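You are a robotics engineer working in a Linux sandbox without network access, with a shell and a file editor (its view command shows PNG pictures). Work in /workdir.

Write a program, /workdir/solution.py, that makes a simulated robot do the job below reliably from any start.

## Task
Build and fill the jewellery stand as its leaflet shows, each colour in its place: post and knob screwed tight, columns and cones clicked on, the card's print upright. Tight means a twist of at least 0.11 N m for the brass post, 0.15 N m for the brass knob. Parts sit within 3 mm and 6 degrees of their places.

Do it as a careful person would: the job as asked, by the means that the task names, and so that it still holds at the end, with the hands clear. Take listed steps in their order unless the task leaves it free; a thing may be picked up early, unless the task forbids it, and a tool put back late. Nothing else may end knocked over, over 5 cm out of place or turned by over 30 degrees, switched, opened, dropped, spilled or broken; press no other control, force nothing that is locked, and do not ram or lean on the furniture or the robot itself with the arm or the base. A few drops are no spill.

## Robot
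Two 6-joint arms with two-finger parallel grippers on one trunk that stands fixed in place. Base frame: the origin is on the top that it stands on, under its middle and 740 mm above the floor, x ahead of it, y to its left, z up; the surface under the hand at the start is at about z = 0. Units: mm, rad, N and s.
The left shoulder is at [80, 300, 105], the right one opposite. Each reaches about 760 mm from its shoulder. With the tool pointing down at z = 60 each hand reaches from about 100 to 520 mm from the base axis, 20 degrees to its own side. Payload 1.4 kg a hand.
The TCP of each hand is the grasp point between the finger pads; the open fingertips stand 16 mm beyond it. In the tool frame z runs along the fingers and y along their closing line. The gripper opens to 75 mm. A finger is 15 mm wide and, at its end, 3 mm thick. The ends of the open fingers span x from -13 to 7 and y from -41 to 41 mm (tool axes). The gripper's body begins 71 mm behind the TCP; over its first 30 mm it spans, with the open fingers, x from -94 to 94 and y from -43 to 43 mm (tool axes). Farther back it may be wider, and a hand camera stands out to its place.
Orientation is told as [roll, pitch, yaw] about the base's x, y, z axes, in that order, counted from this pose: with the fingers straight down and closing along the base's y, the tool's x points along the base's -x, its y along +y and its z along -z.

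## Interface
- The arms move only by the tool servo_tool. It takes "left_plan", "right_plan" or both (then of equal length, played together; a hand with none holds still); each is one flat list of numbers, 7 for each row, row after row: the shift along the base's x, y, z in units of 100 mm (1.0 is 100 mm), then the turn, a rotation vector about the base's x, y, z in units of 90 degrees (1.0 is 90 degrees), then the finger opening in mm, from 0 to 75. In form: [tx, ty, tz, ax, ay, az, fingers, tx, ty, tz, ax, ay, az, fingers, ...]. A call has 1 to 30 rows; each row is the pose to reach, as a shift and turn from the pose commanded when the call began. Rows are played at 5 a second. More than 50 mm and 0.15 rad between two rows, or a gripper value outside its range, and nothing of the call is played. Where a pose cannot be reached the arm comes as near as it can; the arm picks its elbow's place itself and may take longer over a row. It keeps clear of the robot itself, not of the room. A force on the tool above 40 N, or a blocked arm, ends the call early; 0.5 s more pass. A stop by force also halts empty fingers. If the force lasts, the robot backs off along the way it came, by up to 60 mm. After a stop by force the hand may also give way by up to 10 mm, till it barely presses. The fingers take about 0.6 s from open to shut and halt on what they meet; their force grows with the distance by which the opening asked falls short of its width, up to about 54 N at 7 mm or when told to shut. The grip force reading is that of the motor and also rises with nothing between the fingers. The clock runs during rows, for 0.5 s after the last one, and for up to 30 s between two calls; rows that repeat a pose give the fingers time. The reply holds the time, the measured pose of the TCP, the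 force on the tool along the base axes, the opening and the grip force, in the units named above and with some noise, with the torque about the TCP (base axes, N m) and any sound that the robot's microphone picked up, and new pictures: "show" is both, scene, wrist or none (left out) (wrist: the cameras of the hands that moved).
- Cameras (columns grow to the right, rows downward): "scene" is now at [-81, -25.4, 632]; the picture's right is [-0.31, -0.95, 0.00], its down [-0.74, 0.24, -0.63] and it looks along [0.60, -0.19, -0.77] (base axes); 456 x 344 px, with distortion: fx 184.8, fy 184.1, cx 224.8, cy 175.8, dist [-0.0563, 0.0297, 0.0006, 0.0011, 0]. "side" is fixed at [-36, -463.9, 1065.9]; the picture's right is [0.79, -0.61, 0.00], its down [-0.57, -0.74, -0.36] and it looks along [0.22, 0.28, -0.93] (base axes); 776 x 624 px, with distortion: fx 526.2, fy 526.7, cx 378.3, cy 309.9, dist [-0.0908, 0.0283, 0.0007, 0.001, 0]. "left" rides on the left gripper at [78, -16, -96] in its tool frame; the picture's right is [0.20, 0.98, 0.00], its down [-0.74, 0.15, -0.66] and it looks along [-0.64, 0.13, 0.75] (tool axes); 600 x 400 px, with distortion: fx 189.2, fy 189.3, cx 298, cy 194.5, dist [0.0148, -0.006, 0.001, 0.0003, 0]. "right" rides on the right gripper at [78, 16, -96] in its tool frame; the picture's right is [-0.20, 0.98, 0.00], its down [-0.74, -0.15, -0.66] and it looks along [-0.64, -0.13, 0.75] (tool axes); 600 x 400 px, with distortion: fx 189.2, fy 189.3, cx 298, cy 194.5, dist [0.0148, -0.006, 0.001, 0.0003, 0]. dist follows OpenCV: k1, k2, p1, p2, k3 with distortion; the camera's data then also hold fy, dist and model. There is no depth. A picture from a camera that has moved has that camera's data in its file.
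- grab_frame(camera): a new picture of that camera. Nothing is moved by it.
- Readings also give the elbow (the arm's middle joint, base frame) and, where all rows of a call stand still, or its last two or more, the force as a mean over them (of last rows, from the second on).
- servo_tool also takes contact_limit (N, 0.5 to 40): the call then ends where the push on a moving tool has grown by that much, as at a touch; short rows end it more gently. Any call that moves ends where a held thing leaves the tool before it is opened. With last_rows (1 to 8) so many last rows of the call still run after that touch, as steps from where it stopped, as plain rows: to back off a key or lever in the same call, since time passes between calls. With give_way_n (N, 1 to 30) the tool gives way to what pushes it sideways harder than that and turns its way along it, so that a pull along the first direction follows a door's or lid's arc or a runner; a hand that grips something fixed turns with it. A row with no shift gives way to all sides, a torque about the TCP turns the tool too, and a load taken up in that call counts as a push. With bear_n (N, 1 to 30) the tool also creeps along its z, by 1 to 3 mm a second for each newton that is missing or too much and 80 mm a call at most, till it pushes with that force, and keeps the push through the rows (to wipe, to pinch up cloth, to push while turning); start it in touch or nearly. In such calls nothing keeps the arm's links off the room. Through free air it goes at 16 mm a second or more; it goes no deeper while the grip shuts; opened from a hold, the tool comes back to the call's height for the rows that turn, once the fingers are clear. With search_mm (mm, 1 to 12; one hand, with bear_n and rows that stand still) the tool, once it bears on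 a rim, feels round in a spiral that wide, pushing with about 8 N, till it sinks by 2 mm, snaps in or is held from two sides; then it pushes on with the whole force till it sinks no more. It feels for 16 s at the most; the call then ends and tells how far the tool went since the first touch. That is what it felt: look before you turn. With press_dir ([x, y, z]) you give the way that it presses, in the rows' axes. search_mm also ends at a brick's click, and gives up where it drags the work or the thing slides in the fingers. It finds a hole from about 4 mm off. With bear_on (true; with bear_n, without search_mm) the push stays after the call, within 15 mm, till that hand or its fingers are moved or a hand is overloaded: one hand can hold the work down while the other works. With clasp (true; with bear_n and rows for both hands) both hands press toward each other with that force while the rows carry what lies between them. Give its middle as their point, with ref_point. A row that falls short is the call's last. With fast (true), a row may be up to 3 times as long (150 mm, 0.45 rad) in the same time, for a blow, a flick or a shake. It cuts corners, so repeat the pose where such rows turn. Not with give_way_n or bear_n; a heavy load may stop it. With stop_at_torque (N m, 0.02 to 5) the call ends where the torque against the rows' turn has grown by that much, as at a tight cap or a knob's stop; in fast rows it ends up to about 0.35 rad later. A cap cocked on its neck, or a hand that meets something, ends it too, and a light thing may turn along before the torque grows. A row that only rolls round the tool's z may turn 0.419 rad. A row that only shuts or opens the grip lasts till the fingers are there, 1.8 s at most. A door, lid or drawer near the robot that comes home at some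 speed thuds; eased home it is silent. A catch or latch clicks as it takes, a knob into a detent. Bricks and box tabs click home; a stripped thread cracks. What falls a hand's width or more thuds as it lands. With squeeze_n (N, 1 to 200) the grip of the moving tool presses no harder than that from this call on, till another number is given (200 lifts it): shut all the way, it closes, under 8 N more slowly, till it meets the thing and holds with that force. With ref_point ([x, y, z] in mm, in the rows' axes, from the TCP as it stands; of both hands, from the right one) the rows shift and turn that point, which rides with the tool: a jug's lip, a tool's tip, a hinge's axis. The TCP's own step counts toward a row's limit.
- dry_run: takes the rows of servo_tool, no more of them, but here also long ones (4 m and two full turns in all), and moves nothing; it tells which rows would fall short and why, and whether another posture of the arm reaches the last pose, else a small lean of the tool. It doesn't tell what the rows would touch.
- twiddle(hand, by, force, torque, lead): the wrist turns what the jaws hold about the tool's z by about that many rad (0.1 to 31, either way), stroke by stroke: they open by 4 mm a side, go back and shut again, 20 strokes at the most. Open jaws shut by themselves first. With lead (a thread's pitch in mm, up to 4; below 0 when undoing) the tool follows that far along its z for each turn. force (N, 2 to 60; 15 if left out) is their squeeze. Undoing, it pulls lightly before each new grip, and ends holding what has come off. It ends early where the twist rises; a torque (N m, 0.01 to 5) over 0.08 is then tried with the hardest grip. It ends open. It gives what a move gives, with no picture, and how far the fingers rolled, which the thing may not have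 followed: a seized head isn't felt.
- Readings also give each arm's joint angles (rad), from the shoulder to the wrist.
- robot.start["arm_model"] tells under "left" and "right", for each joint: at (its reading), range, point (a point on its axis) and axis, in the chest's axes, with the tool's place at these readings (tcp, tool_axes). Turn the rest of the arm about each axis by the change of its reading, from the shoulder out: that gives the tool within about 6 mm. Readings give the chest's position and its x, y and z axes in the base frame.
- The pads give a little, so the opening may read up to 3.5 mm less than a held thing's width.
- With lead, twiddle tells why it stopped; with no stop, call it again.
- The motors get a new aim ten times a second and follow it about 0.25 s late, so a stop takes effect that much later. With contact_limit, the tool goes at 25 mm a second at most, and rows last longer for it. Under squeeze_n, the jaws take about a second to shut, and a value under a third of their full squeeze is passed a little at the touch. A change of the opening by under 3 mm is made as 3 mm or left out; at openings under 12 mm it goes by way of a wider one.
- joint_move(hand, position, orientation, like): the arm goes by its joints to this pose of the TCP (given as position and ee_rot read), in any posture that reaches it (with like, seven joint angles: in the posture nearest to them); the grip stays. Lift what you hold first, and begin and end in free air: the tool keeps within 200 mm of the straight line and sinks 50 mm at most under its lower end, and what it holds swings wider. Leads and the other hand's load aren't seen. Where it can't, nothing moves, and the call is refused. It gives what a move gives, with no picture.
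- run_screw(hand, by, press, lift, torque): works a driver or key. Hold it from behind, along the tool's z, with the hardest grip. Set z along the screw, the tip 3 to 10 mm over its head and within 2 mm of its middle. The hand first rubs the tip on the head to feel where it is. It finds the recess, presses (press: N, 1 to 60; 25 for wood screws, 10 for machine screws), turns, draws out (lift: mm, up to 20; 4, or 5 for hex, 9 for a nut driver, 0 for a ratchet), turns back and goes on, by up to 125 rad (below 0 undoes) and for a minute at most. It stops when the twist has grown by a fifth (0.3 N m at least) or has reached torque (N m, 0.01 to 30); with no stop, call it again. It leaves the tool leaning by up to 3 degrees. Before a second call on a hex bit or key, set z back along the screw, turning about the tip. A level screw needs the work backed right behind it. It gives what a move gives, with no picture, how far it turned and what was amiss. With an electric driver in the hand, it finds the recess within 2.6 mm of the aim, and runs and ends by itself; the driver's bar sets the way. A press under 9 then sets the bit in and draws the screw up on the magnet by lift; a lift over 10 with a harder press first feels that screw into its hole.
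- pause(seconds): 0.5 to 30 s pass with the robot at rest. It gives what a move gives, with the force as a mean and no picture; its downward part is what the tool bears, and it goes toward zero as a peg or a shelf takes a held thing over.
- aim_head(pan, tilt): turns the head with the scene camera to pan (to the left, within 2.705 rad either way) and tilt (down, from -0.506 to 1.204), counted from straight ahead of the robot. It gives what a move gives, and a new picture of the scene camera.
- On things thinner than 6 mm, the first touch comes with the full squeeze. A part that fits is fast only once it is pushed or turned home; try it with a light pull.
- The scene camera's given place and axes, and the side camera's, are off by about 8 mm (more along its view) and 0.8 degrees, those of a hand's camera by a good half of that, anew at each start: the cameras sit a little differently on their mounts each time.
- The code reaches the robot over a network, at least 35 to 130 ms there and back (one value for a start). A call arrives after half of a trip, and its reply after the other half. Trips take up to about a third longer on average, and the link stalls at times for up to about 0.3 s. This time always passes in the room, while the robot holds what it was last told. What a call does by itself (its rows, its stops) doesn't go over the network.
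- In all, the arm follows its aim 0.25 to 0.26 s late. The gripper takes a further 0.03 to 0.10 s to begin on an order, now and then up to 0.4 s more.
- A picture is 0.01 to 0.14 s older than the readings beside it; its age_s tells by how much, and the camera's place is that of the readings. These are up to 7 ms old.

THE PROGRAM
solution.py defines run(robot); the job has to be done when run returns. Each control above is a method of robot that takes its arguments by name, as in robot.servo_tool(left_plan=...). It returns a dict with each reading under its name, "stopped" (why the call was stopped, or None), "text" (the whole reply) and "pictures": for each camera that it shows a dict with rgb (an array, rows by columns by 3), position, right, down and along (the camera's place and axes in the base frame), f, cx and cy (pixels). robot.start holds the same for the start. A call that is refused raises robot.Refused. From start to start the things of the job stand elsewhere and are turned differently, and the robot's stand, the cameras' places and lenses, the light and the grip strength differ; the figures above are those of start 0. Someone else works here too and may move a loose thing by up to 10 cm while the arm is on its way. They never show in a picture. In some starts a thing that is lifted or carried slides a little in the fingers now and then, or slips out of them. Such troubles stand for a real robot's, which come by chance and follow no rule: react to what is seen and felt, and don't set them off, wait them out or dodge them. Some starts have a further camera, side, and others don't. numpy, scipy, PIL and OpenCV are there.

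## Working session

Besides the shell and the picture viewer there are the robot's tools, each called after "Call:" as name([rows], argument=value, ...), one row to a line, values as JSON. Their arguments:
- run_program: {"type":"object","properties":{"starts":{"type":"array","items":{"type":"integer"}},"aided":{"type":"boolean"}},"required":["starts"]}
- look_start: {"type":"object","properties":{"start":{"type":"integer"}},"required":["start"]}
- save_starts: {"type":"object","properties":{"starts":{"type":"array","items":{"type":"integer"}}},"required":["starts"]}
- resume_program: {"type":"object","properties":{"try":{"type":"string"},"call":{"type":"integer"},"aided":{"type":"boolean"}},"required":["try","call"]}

Start 0 reads:
time: 0.0
left_position: [397.2, 295.0, 114.6]
left_ee_rot: [-0.009, 0.012, 0.003]
left_force: [-0.2, 0.0, -0.7]
left_moment: [-0.03, -0.01, -0.03]
left_grip_width: 74.9
left_grip_force: 0.1
left_joint angles: [0.009, 0.438, 0.0, 1.333, 1.382, 1.562, 0.012]
left_elbow: [192.2, 299.1, 343.9]
right_position: [169.8, -534.6, 121.6]
right_ee_rot: [0.002, 0.014, -0.01]
right_force: [-0.3, -0.4, -1.0]
right_moment: [0.01, 0.02, -0.04]
right_grip_width: 74.9
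right_grip_force: 0.1
right_joint angles: [-0.986, 0.042, 0.0, 1.799, 1.311, 1.581, -0.976]
right_elbow: [77.0, -326.1, 368.9]
chest position: [-0.1, -0.1, 105.0]
chest axes: [[1.0, 0.0, 0.0], [0.0, 1.0, 0.0], [0.0, 0.0, 1.0]]
head pan, tilt: [-0.311, 0.887]
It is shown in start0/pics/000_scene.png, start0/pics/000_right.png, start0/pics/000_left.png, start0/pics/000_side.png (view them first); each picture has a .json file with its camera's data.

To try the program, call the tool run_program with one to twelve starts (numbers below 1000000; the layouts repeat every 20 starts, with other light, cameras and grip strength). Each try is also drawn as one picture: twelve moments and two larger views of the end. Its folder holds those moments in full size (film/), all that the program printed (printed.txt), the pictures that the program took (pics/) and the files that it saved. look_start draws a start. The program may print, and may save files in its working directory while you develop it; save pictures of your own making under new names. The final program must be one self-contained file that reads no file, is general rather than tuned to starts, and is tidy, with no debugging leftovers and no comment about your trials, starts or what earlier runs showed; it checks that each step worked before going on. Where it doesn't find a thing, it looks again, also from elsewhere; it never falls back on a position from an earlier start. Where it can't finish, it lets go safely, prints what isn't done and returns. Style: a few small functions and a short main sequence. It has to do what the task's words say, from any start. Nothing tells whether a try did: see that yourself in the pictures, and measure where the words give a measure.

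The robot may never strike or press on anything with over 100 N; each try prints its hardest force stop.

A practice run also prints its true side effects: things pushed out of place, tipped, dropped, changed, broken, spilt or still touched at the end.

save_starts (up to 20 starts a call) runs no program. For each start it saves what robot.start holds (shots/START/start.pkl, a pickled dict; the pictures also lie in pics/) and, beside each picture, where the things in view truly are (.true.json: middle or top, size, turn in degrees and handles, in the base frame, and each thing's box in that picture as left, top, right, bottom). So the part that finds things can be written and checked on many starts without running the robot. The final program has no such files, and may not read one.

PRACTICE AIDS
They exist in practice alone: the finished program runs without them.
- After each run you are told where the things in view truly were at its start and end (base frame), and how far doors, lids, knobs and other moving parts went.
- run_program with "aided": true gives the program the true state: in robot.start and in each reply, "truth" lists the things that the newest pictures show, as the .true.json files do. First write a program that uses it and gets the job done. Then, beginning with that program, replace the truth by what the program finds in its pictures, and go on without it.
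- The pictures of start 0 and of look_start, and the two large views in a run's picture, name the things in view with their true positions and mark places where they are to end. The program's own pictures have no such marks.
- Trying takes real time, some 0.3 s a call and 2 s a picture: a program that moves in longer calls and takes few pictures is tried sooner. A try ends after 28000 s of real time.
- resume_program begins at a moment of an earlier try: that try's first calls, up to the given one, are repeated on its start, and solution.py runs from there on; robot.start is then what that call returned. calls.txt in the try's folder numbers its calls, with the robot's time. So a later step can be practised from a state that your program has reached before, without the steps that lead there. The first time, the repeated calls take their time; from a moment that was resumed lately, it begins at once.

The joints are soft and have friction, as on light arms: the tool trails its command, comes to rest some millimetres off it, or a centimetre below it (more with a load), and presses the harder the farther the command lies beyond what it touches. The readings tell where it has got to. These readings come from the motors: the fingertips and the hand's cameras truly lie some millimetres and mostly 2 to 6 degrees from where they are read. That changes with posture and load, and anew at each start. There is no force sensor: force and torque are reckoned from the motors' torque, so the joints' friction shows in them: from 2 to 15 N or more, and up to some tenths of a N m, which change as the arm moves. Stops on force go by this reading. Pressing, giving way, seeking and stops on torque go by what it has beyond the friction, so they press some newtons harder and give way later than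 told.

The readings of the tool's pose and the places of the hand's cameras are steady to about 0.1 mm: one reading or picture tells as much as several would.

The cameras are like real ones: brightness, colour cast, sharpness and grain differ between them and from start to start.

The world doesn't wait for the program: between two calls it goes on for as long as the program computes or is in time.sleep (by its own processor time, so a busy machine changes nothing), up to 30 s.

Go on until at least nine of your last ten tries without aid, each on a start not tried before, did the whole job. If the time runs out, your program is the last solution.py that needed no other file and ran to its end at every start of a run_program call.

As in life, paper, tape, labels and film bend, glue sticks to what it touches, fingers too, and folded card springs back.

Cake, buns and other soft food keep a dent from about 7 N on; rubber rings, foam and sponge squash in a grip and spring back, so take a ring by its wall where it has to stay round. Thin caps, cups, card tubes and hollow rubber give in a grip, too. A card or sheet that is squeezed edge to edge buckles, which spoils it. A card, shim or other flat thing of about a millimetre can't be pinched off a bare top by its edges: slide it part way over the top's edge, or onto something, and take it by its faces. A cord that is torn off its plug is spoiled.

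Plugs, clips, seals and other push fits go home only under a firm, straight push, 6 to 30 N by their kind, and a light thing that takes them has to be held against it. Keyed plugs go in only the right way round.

```bash
cd /workdir; ls -laR . | head -60; nproc; free -g; python3 -c "import cv2, numpy, scipy; print(cv2.__version__, numpy.__version__, scipy.__version__)"; python3 --version
```

```text
.:
total 16
drwxr-xr-x  4 agent agent 4096 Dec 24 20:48 .
drwxr-xr-x 22 root  root  4096 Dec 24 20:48 ..
drwxr-xr-x  2 agent agent 4096 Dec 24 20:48 pics
drwxr-xr-x  3 agent agent 4096 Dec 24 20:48 start0

./pics:
total 8
drwxr-xr-x 2 agent agent 4096 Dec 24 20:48 .
drwxr-xr-x 4 agent agent 4096 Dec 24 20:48 ..

./start0:
total 12
drwxr-xr-x 3 agent agent 4096 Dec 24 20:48 .
drwxr-xr-x 4 agent agent 4096 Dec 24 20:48 ..
drwxr-xr-x 2 agent agent 4096 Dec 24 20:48 pics

./start0/pics:
total 1612
drwxr-xr-x 2 agent agent   4096 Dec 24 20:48 .
drwxr-xr-x 3 agent agent   4096 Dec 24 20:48 ..
-rw-r--r-- 1 agent agent    270 Jan  1  1970 000_left.json
-rw-r--r-- 1 agent agent 352415 Jan  1  1970 000_left.png
-rw-r--r-- 1 agent agent    272 Jan  1  1970 000_right.json
-rw-r--r-- 1 agent agent 305532 Jan  1  1970 000_right.png
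-rw-r--r-- 1 agent agent    272 Jan  1  1970 000_scene.json
-rw-r--r-- 1 agent agent 266044 Jan  1  1970 000_scene.png
-rw-r--r-- 1 agent agent    274 Jan  1  1970 000_side.json
-rw-r--r-- 1 agent agent 693581 Jan  1  1970 000_side.png
2
               total        used        free      shared  buff/cache   available
Mem:               3           0           3           0           0           3
Swap:              0           0           0
4.12.0 2.3.5 1.16.1
Python 3.13.15
```

View /workdir/start0/pics/000_scene.png

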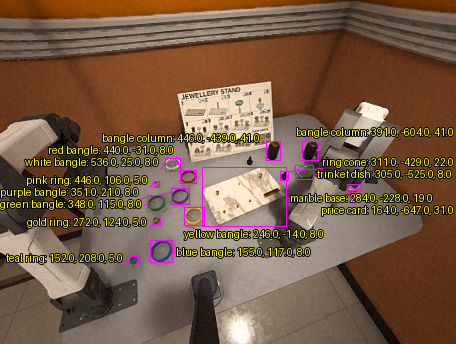

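View /workdir/start0/pics/000_side.png

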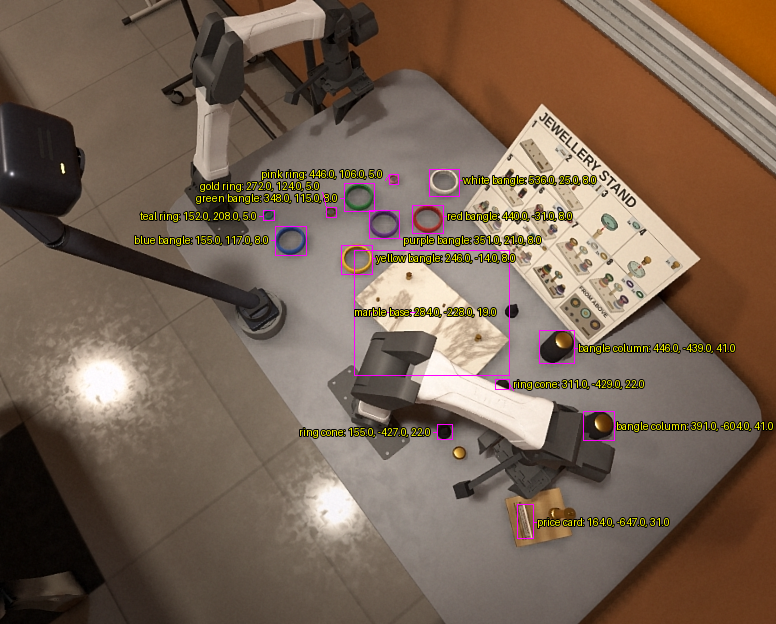

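View /workdir/start0/pics/000_left.png

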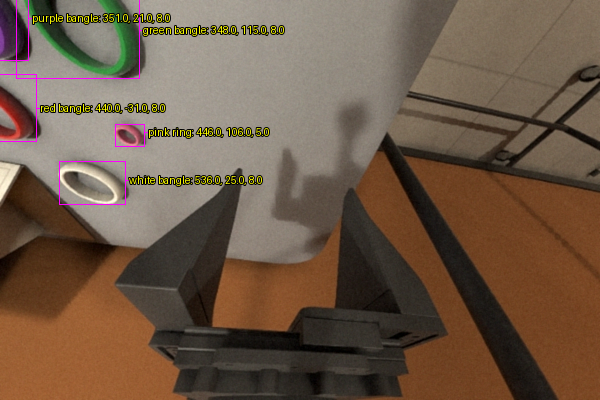

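View /workdir/start0/pics/000_right.png

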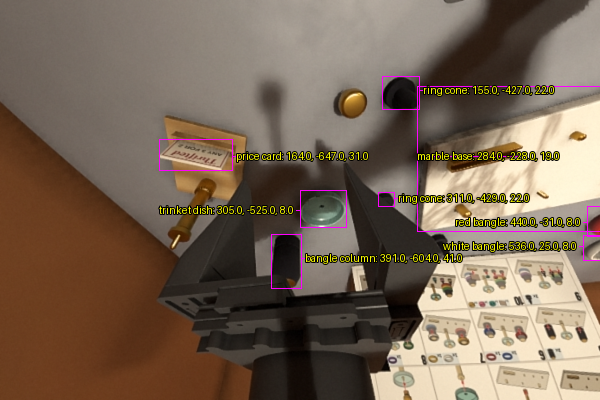

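Call:
save_starts(starts=[0,1,2,3,4,5,6,7,8,9,10,11,12,13,14,15,16,17,18,19])

```text
shots/0: start.pkl, pics/000_scene.true.json, pics/000_right.true.json, pics/000_left.true.json, pics/000_side.true.json
shots/1: start.pkl, pics/000_scene.true.json, pics/000_right.true.json, pics/000_left.true.json, pics/000_side.true.json
shots/2: start.pkl, pics/000_scene.true.json, pics/000_right.true.json, pics/000_left.true.json, pics/000_side.true.json
shots/3: start.pkl, pics/000_scene.true.json, pics/000_right.true.json, pics/000_left.true.json, pics/000_side.true.json
shots/4: start.pkl, pics/000_scene.true.json, pics/000_right.true.json, pics/000_left.true.json, pics/000_side.true.json
shots/5: start.pkl, pics/000_scene.true.json, pics/000_right.true.json, pics/000_left.true.json, pics/000_side.true.json
shots/6: start.pkl, pics/000_scene.true.json, pics/000_right.true.json, pics/000_left.true.json, pics/000_side.true.json
shots/7: start.pkl, pics/000_scene.true.json, pics/000_right.true.json, pics/000_left.true.json, pics/000_side.true.json
shots/8: start.pkl, pics/000_scene.true.json, pics/000_right.true.json, pics/000_left.true.json, pics/000_side.true.json
shots/9: start.pkl, pics/000_scene.true.json, pics/000_right.true.json, pics/000_left.true.json, pics/000_side.true.json
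shots/10: start.pkl, pics/000_scene.true.json, pics/000_right.true.json, pics/000_left.true.json, pics/000_side.true.json
shots/11: start.pkl, pics/000_scene.true.json, pics/000_right.true.json, pics/000_left.true.json, pics/000_side.true.json
shots/12: start.pkl, pics/000_scene.true.json, pics/000_right.true.json, pics/000_left.true.json, pics/000_side.true.json
shots/13: start.pkl, pics/000_scene.true.json, pics/000_right.true.json, pics/000_left.true.json, pics/000_side.true.json
shots/14: start.pkl, pics/000_scene.true.json, pics/000_right.true.json, pics/000_left.true.json, pics/000_side.true.json
shots/15: start.pkl, pics/000_scene.true.json, pics/000_right.true.json, pics/000_left.true.json, pics/000_side.true.json
shots/16: start.pkl, pics/000_scene.true.json, pics/000_right.true.json, pics/000_left.true.json, pics/000_side.true.json
shots/17: start.pkl, pics/000_scene.true.json, pics/000_right.true.json, pics/000_left.true.json, pics/000_side.true.json
shots/18: start.pkl, pics/000_scene.true.json, pics/000_right.true.json, pics/000_left.true.json, pics/000_side.true.json
shots/19: start.pkl, pics/000_scene.true.json, pics/000_right.true.json, pics/000_left.true.json, pics/000_side.true.json
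```

```bash
cd /workdir; cat start0/pics/*.json; pip list 2>/dev/null; which gcc g++ cc; df -h /workdir /tmp
```

```text
{"position": [320.4, 279.1, 212.1], "right": [-0.208, 0.9782, -0.0065], "down": [0.7458, 0.1628, 0.646], "along": [0.6329, 0.1295, -0.7633], "f": 189.2, "cx": 298.0, "cy": 194.5, "fy": 189.3, "dist": [0.0148, -0.006, 0.001, 0.0003, 0], "model": "radial", "age_s": 0.042}{"position": [92.9, -517.2, 219.3], "right": [0.2121, 0.9772, -0.0009], "down": [0.7464, -0.1615, 0.6457], "along": [0.6308, -0.1377, -0.7636], "f": 189.2, "cx": 298.0, "cy": 194.5, "fy": 189.3, "dist": [0.0148, -0.006, 0.001, 0.0003, 0], "model": "radial", "age_s": 0.04}{"position": [-81.0, -25.4, 632.0], "right": [-0.3057, -0.9521, 0.0], "down": [-0.7377, 0.2368, -0.6322], "along": [0.602, -0.1933, -0.7748], "f": 184.8, "cx": 224.8, "cy": 175.8, "fy": 184.1, "dist": [-0.0563, 0.0297, 0.0006, 0.0011, 0], "model": "radial", "age_s": 0.05}{"position": [-36.0, -463.9, 1065.9], "right": [0.7928, -0.6095, 0.0], "down": [-0.5695, -0.7407, -0.3566], "along": [0.2173, 0.2827, -0.9343], "f": 526.2, "cx": 378.3, "cy": 309.9, "fy": 526.7, "dist": [-0.0908, 0.0283, 0.0007, 0.001, 0], "model": "radial", "age_s": 0.029}Filesystem      Size  Used Avail Use% Mounted on
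/dev/vda        252G  1.4G   80G   2% /
/dev/vda        252G  1.4G   80G   2% /which: no gcc in (/usr/local/sbin:/usr/local/bin:/usr/sbin:/usr/bin:/sbin:/bin)
which: no g++ in (/usr/local/sbin:/usr/local/bin:/usr/sbin:/usr/bin:/sbin:/bin)
which: no cc in (/usr/local/sbin:/usr/local/bin:/usr/sbin:/usr/bin:/sbin:/bin)
```

```bash
cd /workdir; ls -R shots/0 shots/1; cat shots/0/pics/000_side.true.json; echo; cat shots/0/pics/000_right.true.json; python3 -c "
import pickle
s=pickle.load(open('shots/0/start.pkl','rb'))
for k,v in s.items():
    if k=='pictures':
        for c,p in v.items(): print(c,{a:(b.shape if a=='rgb' else b) for a,b in p.items()})
    else: print(k, repr(v))
"
```

```text
shots/0:
pics
start.pkl

shots/0/pics:
000_left.json
000_left.png
000_left.true.json
000_right.json
000_right.png
000_right.true.json
000_scene.json
000_scene.png
000_scene.true.json
000_side.json
000_side.png
000_side.true.json

shots/1:
pics
start.pkl

shots/1/pics:
000_left.json
000_left.png
000_left.true.json
000_right.json
000_right.png
000_right.true.json
000_scene.json
000_scene.png
000_scene.true.json
000_side.json
000_side.png
000_side.true.json
{"time_s": 0.0, "things": [{"name": "marble base", "centre": [284.0, -228.0, 19.0], "size": [300.0, 170.0, 38.0], "yaw": -83.0, "tilt": 0, "foot_top_z": [0.0, 38.0], "box": [354, 250, 509, 375]}, {"name": "red bangle", "centre": [440.0, -31.0, 8.0], "size": [70.0, 70.0, 16.0], "yaw": -179.0, "tilt": 0, "foot_top_z": [0.0, 16.0], "box": [412, 205, 443, 233]}, {"name": "yellow bangle", "centre": [246.0, -14.0, 8.0], "size": [70.0, 70.0, 16.0], "yaw": 174.0, "tilt": 0, "foot_top_z": [0.0, 16.0], "box": [341, 245, 372, 274]}, {"name": "green bangle", "centre": [348.0, 115.0, 8.0], "size": [70.0, 70.0, 16.0], "yaw": -167.0, "tilt": 0, "foot_top_z":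 [0.0, 16.0], "box": [344, 183, 374, 211]}, {"name": "blue bangle", "centre": [155.0, 117.0, 8.0], "size": [70.0, 70.0, 16.0], "yaw": 171.0, "tilt": 0, "foot_top_z": [0.0, 16.0], "box": [275, 226, 306, 255]}, {"name": "white bangle", "centre": [536.0, 25.0, 8.0], "size": [70.0, 70.0, 16.0], "yaw": 177.0, "tilt": 0, "foot_top_z": [0.0, 16.0], "box": [429, 169, 459, 196]}, {"name": "purple bangle", "centre": [351.0, 21.0, 8.0], "size": [70.0, 70.0, 16.0], "yaw": 177.0, "tilt": 0, "foot_top_z": [0.0, 16.0], "box": [369, 210, 399, 238]}, {"name": "gold ring", "centre": [272.0, 124.0, 5.0], "size": [24.0, 23.0, 10.0], "yaw": 162.0, "tilt": 0, "foot_top_z": [0.0, 10.0], "box": [326, 207, 336, 217]}, {"name": "pink ring", "centre": [446.0, 106.0, 5.0], "size": [24.0, 23.0, 10.0], "yaw": 150.0, "tilt": 0, "foot_top_z": [0.0, 10.0], "box": [389, 174, 398, 184]}, {"name": "teal ring", "centre": [152.0, 208.0, 5.0], "size": [24.0, 23.0, 10.0], "yaw": -168.0, "tilt": 0, "foot_top_z": [0.0, 10.0], "box": [263, 210, 274, 220]}, {"name": "trinket dish", "centre": [305.0, -525.0, 8.0], "size": [72.0, 72.0, 16.0], "yaw": -170.0, "tilt": 0, "foot_top_z": [0.0, 17.0]}, {"name": "price card", "centre": [164.0, -647.0, 31.0], "size": [60.0, 3.0, 45.0], "yaw": -117.0, "tilt": 0, "foot_top_z": [8.0, 53.0], "box": [517, 504, 533, 538]}, {"name": "bangle column", "centre": [446.0, -439.0, 41.0], "size": [50.0, 50.0, 82.0], "yaw": -54.0, "tilt": 0, "foot_top_z": [0.0, 82.0], "box": [539, 330, 574, 363]}, {"name": "bangle column", "centre": [391.0, -604.0, 41.0], "size": [50.0, 50.0, 82.0], "yaw": -88.0, "tilt": 0, "foot_top_z": [0.0, 82.0], "box": [583, 411, 614, 440]}, {"name": "ring cone", "centre": [155.0, -427.0, 22.0], "size": [28.0, 27.0, 44.0], "yaw": -103.0, "tilt": 0, "foot_top_z": [0.0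, 44.0], "box": [437, 424, 452, 439]}, {"name": "ring cone", "centre": [311.0, -429.0, 22.0], "size": [28.0, 27.0, 44.0], "yaw": -114.0, "tilt": 0, "foot_top_z": [0.0, 44.0], "box": [495, 379, 509, 389]}]}
{"time_s": 0.0, "things": [{"name": "marble base", "centre": [284.0, -228.0, 19.0], "size": [300.0, 170.0, 38.0], "yaw": -83.0, "tilt": 0, "foot_top_z": [0.0, 38.0], "box": [417, 86, 618, 231]}, {"name": "red bangle", "centre": [440.0, -31.0, 8.0], "size": [70.0, 70.0, 16.0], "yaw": -179.0, "tilt": 0, "foot_top_z": [0.0, 16.0], "box": [587, 206, 618, 236]}, {"name": "yellow bangle", "centre": [246.0, -14.0, 8.0], "size": [70.0, 70.0, 16.0], "yaw": 174.0, "tilt": 0, "foot_top_z": [0.0, 16.0]}, {"name": "green bangle", "centre": [348.0, 115.0, 8.0], "size": [70.0, 70.0, 16.0], "yaw": -167.0, "tilt": 0, "foot_top_z": [0.0, 16.0]}, {"name": "blue bangle", "centre": [155.0, 117.0, 8.0], "size": [70.0, 70.0, 16.0], "yaw": 171.0, "tilt": 0, "foot_top_z": [0.0, 16.0]}, {"name": "white bangle", "centre": [536.0, 25.0, 8.0], "size": [70.0, 70.0, 16.0], "yaw": 177.0, "tilt": 0, "foot_top_z": [0.0, 16.0], "box": [583, 235, 618, 260]}, {"name": "purple bangle", "centre": [351.0, 21.0, 8.0], "size": [70.0, 70.0, 16.0], "yaw": 177.0, "tilt": 0, "foot_top_z": [0.0, 16.0]}, {"name": "gold ring", "centre": [272.0, 124.0, 5.0], "size": [24.0, 23.0, 10.0], "yaw": 162.0, "tilt": 0, "foot_top_z": [0.0, 10.0]}, {"name": "pink ring", "centre": [446.0, 106.0, 5.0], "size": [24.0, 23.0, 10.0], "yaw": 150.0, "tilt": 0, "foot_top_z": [0.0, 10.0]}, {"name": "teal ring", "centre": [152.0, 208.0, 5.0], "size": [24.0, 23.0, 10.0], "yaw": -168.0, "tilt": 0, "foot_top_z": [0.0, 10.0]}, {"name": "trinket dish", "centre": [305.0, -525.0, 8.0], "size": [72.0, 72.0, 16.0], "yaw": -170.0, "tilt": 0, "foot_top_z":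 [0.0, 17.0], "box": [300, 190, 346, 227]}, {"name": "price card", "centre": [164.0, -647.0, 31.0], "size": [60.0, 3.0, 45.0], "yaw": -117.0, "tilt": 0, "foot_top_z": [8.0, 53.0], "box": [159, 139, 232, 170]}, {"name": "bangle column", "centre": [446.0, -439.0, 41.0], "size": [50.0, 50.0, 82.0], "yaw": -54.0, "tilt": 0, "foot_top_z": [0.0, 82.0]}, {"name": "bangle column", "centre": [391.0, -604.0, 41.0], "size": [50.0, 50.0, 82.0], "yaw": -88.0, "tilt": 0, "foot_top_z": [0.0, 82.0], "box": [271, 234, 301, 288]}, {"name": "ring cone", "centre": [155.0, -427.0, 22.0], "size": [28.0, 27.0, 44.0], "yaw": -103.0, "tilt": 0, "foot_top_z": [0.0, 44.0], "box": [382, 76, 419, 109]}, {"name": "ring cone", "centre": [311.0, -429.0, 22.0], "size": [28.0, 27.0, 44.0], "yaw": -114.0, "tilt": 0, "foot_top_z": [0.0, 44.0], "box": [378, 192, 394, 206]}]}stopped None
text 'time: 0.0\nleft_position: [397.2, 295.0, 114.6]\nleft_ee_rot: [-0.009, 0.012, 0.003]\nleft_force: [-0.2, 0.0, -0.7]\nleft_moment: [-0.03, -0.01, -0.03]\nleft_grip_width: 74.9\nleft_grip_force: 0.1\nleft_joint angles: [0.009, 0.438, 0.0, 1.333, 1.382, 1.562, 0.012]\nleft_elbow: [192.2, 299.1, 343.9]\nright_position: [169.8, -534.6, 121.6]\nright_ee_rot: [0.002, 0.014, -0.01]\nright_force: [-0.3, -0.4, -1.0]\nright_moment: [0.01, 0.02, -0.04]\nright_grip_width: 74.9\nright_grip_force: 0.1\nright_joint angles: [-0.986, 0.042, 0.0, 1.799, 1.311, 1.581, -0.976]\nright_elbow: [77.0, -326.1, 368.9]\nchest position: [-0.1, -0.1, 105.0]\nchest axes: [[1.0, 0.0, 0.0], [0.0, 1.0, 0.0], [0.0, 0.0, 1.0]]\nhead pan, tilt: [-0.311, 0.887]'
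time 0.0
left_position [397.2, 295.0, 114.6]
left_ee_rot [-0.009, 0.012, 0.003]
left_force [-0.2, 0.0, -0.7]
left_moment [-0.03, -0.01, -0.03]
left_grip_width 74.9
left_grip_force 0.1
left_joint angles [0.009, 0.438, 0.0, 1.333, 1.382, 1.562, 0.012]
left_elbow [192.2, 299.1, 343.9]
right_position [169.8, -534.6, 121.6]
right_ee_rot [0.002, 0.014, -0.01]
right_force [-0.3, -0.4, -1.0]
right_moment [0.01, 0.02, -0.04]
right_grip_width 74.9
right_grip_force 0.1
right_joint angles [-0.986, 0.042, 0.0, 1.799, 1.311, 1.581, -0.976]
right_elbow [77.0, -326.1, 368.9]
chest position [-0.1, -0.1, 105.0]
chest axes [[1.0, 0.0, 0.0], [0.0, 1.0, 0.0], [0.0, 0.0, 1.0]]
head pan, tilt [-0.311, 0.887]
scene {'position': array([-81. , -25.4, 632. ]), 'right': array([-0.3057, -0.9521,  0.    ]), 'down': array([-0.7377,  0.2368, -0.6322]), 'along': array([ 0.602 , -0.1933, -0.7748]), 'f': 184.8, 'cx': 224.8, 'cy': 175.8, 'fy': 184.1, 'dist': array([-0.0563,  0.0297,  0.0006,  0.0011,  0.    ]), 'model': 'radial', 'age_s': 0.05, 'rgb': (344, 456, 3)}
right {'position': array([  92.9, -517.2,  219.3]), 'right': array([ 2.121e-01,  9.772e-01, -9.000e-04]), 'down': array([ 0.7464, -0.1615,  0.6457]), 'along': array([ 0.6308, -0.1377, -0.7636]), 'f': 189.2, 'cx': 298.0, 'cy': 194.5, 'fy': 189.3, 'dist': array([ 0.0148, -0.006 ,  0.001 ,  0.0003,  0.    ]), 'model': 'radial', 'age_s': 0.04, 'rgb': (400, 600, 3)}
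left {'position': array([320.4, 279.1, 212.1]), 'right': array([-0.208 ,  0.9782, -0.0065]), 'down': array([0.7458, 0.1628, 0.646 ]), 'along': array([ 0.6329,  0.1295, -0.7633]), 'f': 189.2, 'cx': 298.0, 'cy': 194.5, 'fy': 189.3, 'dist': array([ 0.0148, -0.006 ,  0.001 ,  0.0003,  0.    ]), 'model': 'radial', 'age_s': 0.042, 'rgb': (400, 600, 3)}
side {'position': array([ -36. , -463.9, 1065.9]), 'right': array([ 0.7928, -0.6095,  0.    ]), 'down': array([-0.5695, -0.7407, -0.3566]), 'along': array([ 0.2173,  0.2827, -0.9343]), 'f': 526.2, 'cx': 378.3, 'cy': 309.9, 'fy': 526.7, 'dist': array([-0.0908,  0.0283,  0.0007,  0.001 ,  0.    ]), 'model': 'radial', 'age_s': 0.029, 'rgb': (624, 776, 3)}
arm_model {'left': {'at': [0.00873, 0.43755, 0.0, 1.33308, 1.38282, 1.56137, 0.01274], 'range': [[-2.58309, 3.01942], [-1.53589, 2.05949], [0.0, 0.0], [0.03491, 3.05433], [-1.53589, 1.53589], [0.03491, 3.10669], [-2.05949, 2.05949]], 'point': [[60.0, 300.0, -40.9], [80.0, 299.8, 0.0], [80.0, 299.8, 0.0], [191.9, 298.8, 239.2], [443.9, 296.6, 249.3], [482.5, 296.3, 174.9], [442.6, 296.3, 140.0]], 'axis': [[0.0, 0.0, -1.0], [0.0088, 1.0, 0.0], [0.0, 0.0, 0.0], [0.0088, 1.0, 0.0], [0.0088, 1.0, 0.0], [0.9999, -0.0088, -0.0119], [0.012, 0.0093, 0.9999]], 'slides': [False, False, False, False, False, False, False], 'tcp': [397.0, 294.9, 9.6], 'tool_axes': [[-0.9999, -0.0039, 0.012], [-0.004, 1.0, -0.0092], [-0.012, -0.0093, -0.9999]]}, 'right': {'at': [-0.98629, 0.04171, 0.0, 1.79926, 1.31004, 1.58109, -0.97581], 'range': [[-2.58309, 3.01942], [-1.53589, 2.05949], [0.0, 0.0], [0.03491, 3.05433], [-1.53589, 1.53589], [0.03491, 3.10669], [-2.05949, 2.05949]], 'point': [[60.0, -300.0, -40.9], [71.1, -316.7, 0.0], [71.1, -316.7, 0.0], [77.1, -325.8, 263.8], [216.3, -536.1, 256.2], [237.6,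 -568.5, 181.9], [215.4, -535.5, 147.0]], 'axis': [[0.0, 0.0, 1.0], [0.834, 0.5518, 0.0], [0.0, 0.0, 0.0], [0.834, 0.5518, 0.0], [0.834, 0.5518, 0.0], [-0.5518, 0.8339, 0.0094], [-0.0138, 0.0022, -0.9999]], 'slides': [False, False, False, False, False, False, False], 'tcp': [169.6, -534.7, 16.6], 'tool_axes': [[-0.9999, 0.0104, 0.0138], [0.0105, 0.9999, 0.002], [-0.0138, 0.0022, -0.9999]]}}
```

```bash
cd /workdir; mkdir -p v; python3 -c "
import cv2, numpy as np, pickle
ims=[]
for i in range(20):
    s=pickle.load(open(f'shots/{i}/start.pkl','rb'))
    print(i, {c:p['rgb'].shape for c,p in s['pictures'].items()}, s['head pan, tilt'], s['pictures']['scene']['position'], s['pictures']['scene']['f'], s['pictures']['right']['f'],s['left_position'], s['right_position'], s['chest position'])
    ims.append(s['pictures']['scene']['rgb'][:,:,::-1])
ims=[cv2.resize(i,(456,344)) for i in ims]
for k in range(2):
  g=np.vstack([np.hstack(ims[k*10+r*4:k*10+r*4+4] if r<2 else ims[k*10+8:k*10+10]*2) for r in range(3)])
  cv2.imwrite(f'v/scenes{k}.png',g)
s=pickle.load(open(f'shots/0/start.pkl','rb'))
im=s['pictures']['side']['rgb'][:,:,::-1]
cv2.imwrite('v/a.png',cv2.resize(im[90:360,440:710],None,fx=4,fy=4,interpolation=cv2.INTER_CUBIC))
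"
```

```text
0 {'scene': (344, 456, 3), 'right': (400, 600, 3), 'left': (400, 600, 3), 'side': (624, 776, 3)} [-0.311, 0.887] [-81.  -25.4 632. ] 184.8 189.2 [397.2, 295.0, 114.6] [169.8, -534.6, 121.6] [-0.1, -0.1, 105.0]
1 {'scene': (344, 456, 3), 'right': (400, 600, 3), 'left': (400, 600, 3), 'side': (624, 776, 3)} [-0.204, 0.976] [-84.6 -15.6 624.8] 235.4 189.2 [397.0, 293.8, 114.6] [190.6, -627.6, 117.9] [-0.0, -0.1, 105.2]
2 {'scene': (344, 456, 3), 'right': (400, 600, 3), 'left': (400, 600, 3), 'side': (624, 776, 3)} [-0.321, 0.939] [-84.5 -25.1 627.8] 196.2 189.2 [397.3, 294.2, 114.8] [168.5, -534.8, 121.7] [0.0, -0.1, 105.0]
3 {'scene': (344, 456, 3), 'right': (400, 600, 3), 'left': (400, 600, 3), 'side': (624, 776, 3)} [-0.213, 1.03] [-88.4 -15.4 620.9] 221.5 189.2 [397.4, 294.5, 114.4] [186.4, -629.7, 117.3] [0.1, -0.1, 105.1]
4 {'scene': (344, 456, 3), 'right': (400, 600, 3), 'left': (400, 600, 3), 'side': (624, 776, 3)} [-0.332, 1.009] [-89.4 -24.4 622.3] 239.8 189.2 [397.9, 293.9, 113.8] [164.5, -536.3, 122.0] [0.0, -0.1, 105.0]
5 {'scene': (344, 456, 3), 'right': (400, 600, 3), 'left': (400, 600, 3), 'side': (624, 776, 3)} [-0.38, 0.991] [-89.5 -28.2 623.6] 188.7 189.2 [397.2, 295.0, 114.6] [186.6, -630.1, 117.3] [-0.2, 0.0, 104.8]
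6 {'scene': (344, 456, 3), 'right': (400, 600, 3), 'left': (400, 600, 3), 'side': (624, 776, 3)} [-0.272, 0.988] [-86.6 -20.6 623.9] 239.6 189.2 [397.8, 294.2, 113.6] [182.3, -528.5, 122.5] [0.1, 0.0, 105.0]
7 {'scene': (344, 456, 3), 'right': (400, 600, 3), 'left': (400, 600, 3), 'side': (624, 776, 3)} [-0.272, 1.012] [-88.3 -20.1 622.1] 198.3 189.2 [398.2, 294.4, 114.6] [172.2, -532.7, 121.9] [-0.2, -0.1, 104.9]
8 {'scene': (344, 456, 3), 'right': (400, 600, 3), 'left': (400, 600, 3), 'side': (624, 776, 3)} [-0.304, 0.899] [-81.7 -24.6 630.9] 181.2 189.2 [396.2, 293.9, 119.4] [176.2, -531.8, 122.1] [0.1, 0.3, 105.1]
9 {'scene': (344, 456, 3), 'right': (400, 600, 3), 'left': (400, 600, 3), 'side': (624, 776, 3)} [-0.401, 1.073] [-95.6 -27.3 617.6] 243.4 189.2 [397.3, 294.5, 115.4] [106.3, -638.8, 121.4] [0.1, -0.0, 105.0]
10 {'scene': (344, 456, 3), 'right': (400, 600, 3), 'left': (400, 600, 3), 'side': (624, 776, 3)} [-0.356, 0.995] [-89.1 -26.5 623.4] 223.7 189.2 [397.6, 294.7, 124.3] [397.4, -293.9, 124.9] [-0.0, 0.2, 105.0]
11 {'scene': (344, 456, 3), 'right': (400, 600, 3), 'left': (400, 600, 3), 'side': (624, 776, 3)} [-0.283, 0.927] [-81.3 -22.8 626.4] 232.1 189.2 [397.5, 294.0, 114.1] [165.5, -535.5, 122.3] [0.0, -0.0, 104.9]
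12 {'scene': (344, 456, 3), 'right': (400, 600, 3), 'left': (400, 600, 3), 'side': (624, 776, 3)} [-0.351, 1.133] [-98.7 -22.3 613.6] 188.9 189.2 [397.0, 294.6, 114.7] [190.3, -628.6, 117.4] [-0.3, -0.1, 105.1]
13 {'scene': (344, 456, 3), 'right': (400, 600, 3), 'left': (400, 600, 3), 'side': (624, 776, 3)} [-0.428, 1.117] [-99.6 -27.6 614.6] 185.9 189.2 [397.8, 294.6, 114.3] [186.8, -630.1, 117.0] [0.1, -0.0, 105.1]
14 {'scene': (344, 456, 3), 'right': (400, 600, 3), 'left': (400, 600, 3), 'side': (624, 776, 3)} [-0.302, 1.079] [-93.6 -20.7 617.3] 217.2 189.2 [397.6, 295.1, 114.6] [186.6, -629.5, 117.0] [-0.2, -0.1, 105.1]
15 {'scene': (344, 456, 3), 'right': (400, 600, 3), 'left': (400, 600, 3), 'side': (624, 776, 3)} [-0.284, 1.11] [-95.7 -18.7 615.1] 197.0 189.2 [397.2, 294.8, 114.6] [166.7, -535.5, 121.8] [0.0, -0.1, 105.0]
16 {'scene': (344, 456, 3), 'right': (400, 600, 3), 'left': (400, 600, 3), 'side': (624, 776, 3)} [-0.297, 0.941] [-84.1 -23.1 627.5] 237.4 189.2 [398.1, 294.8, 114.4] [183.5, -528.7, 122.3] [-0.1, 0.2, 105.0]
17 {'scene': (344, 456, 3), 'right': (400, 600, 3), 'left': (400, 600, 3), 'side': (624, 776, 3)} [-0.342, 1.075] [-94.2 -23.4 617.6] 208.3 189.2 [397.1, 294.7, 114.8] [166.0, -534.9, 122.2] [0.0, 0.1, 104.9]
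18 {'scene': (344, 456, 3), 'right': (400, 600, 3), 'left': (400, 600, 3), 'side': (624, 776, 3)} [-0.48, 0.974] [-90.1 -36.4 622.5] 183.3 189.2 [398.2, 295.0, 114.1] [188.1, -629.6, 117.2] [-0.1, -0.1, 104.8]
19 {'scene': (344, 456, 3), 'right': (400, 600, 3), 'left': (400, 600, 3), 'side': (624, 776, 3)} [-0.26, 1.058] [-91.3 -18.2 618.6] 238.4 189.2 [397.6, 293.8, 106.2] [397.5, -294.8, 122.1] [0.1, -0.0, 105.0]
```

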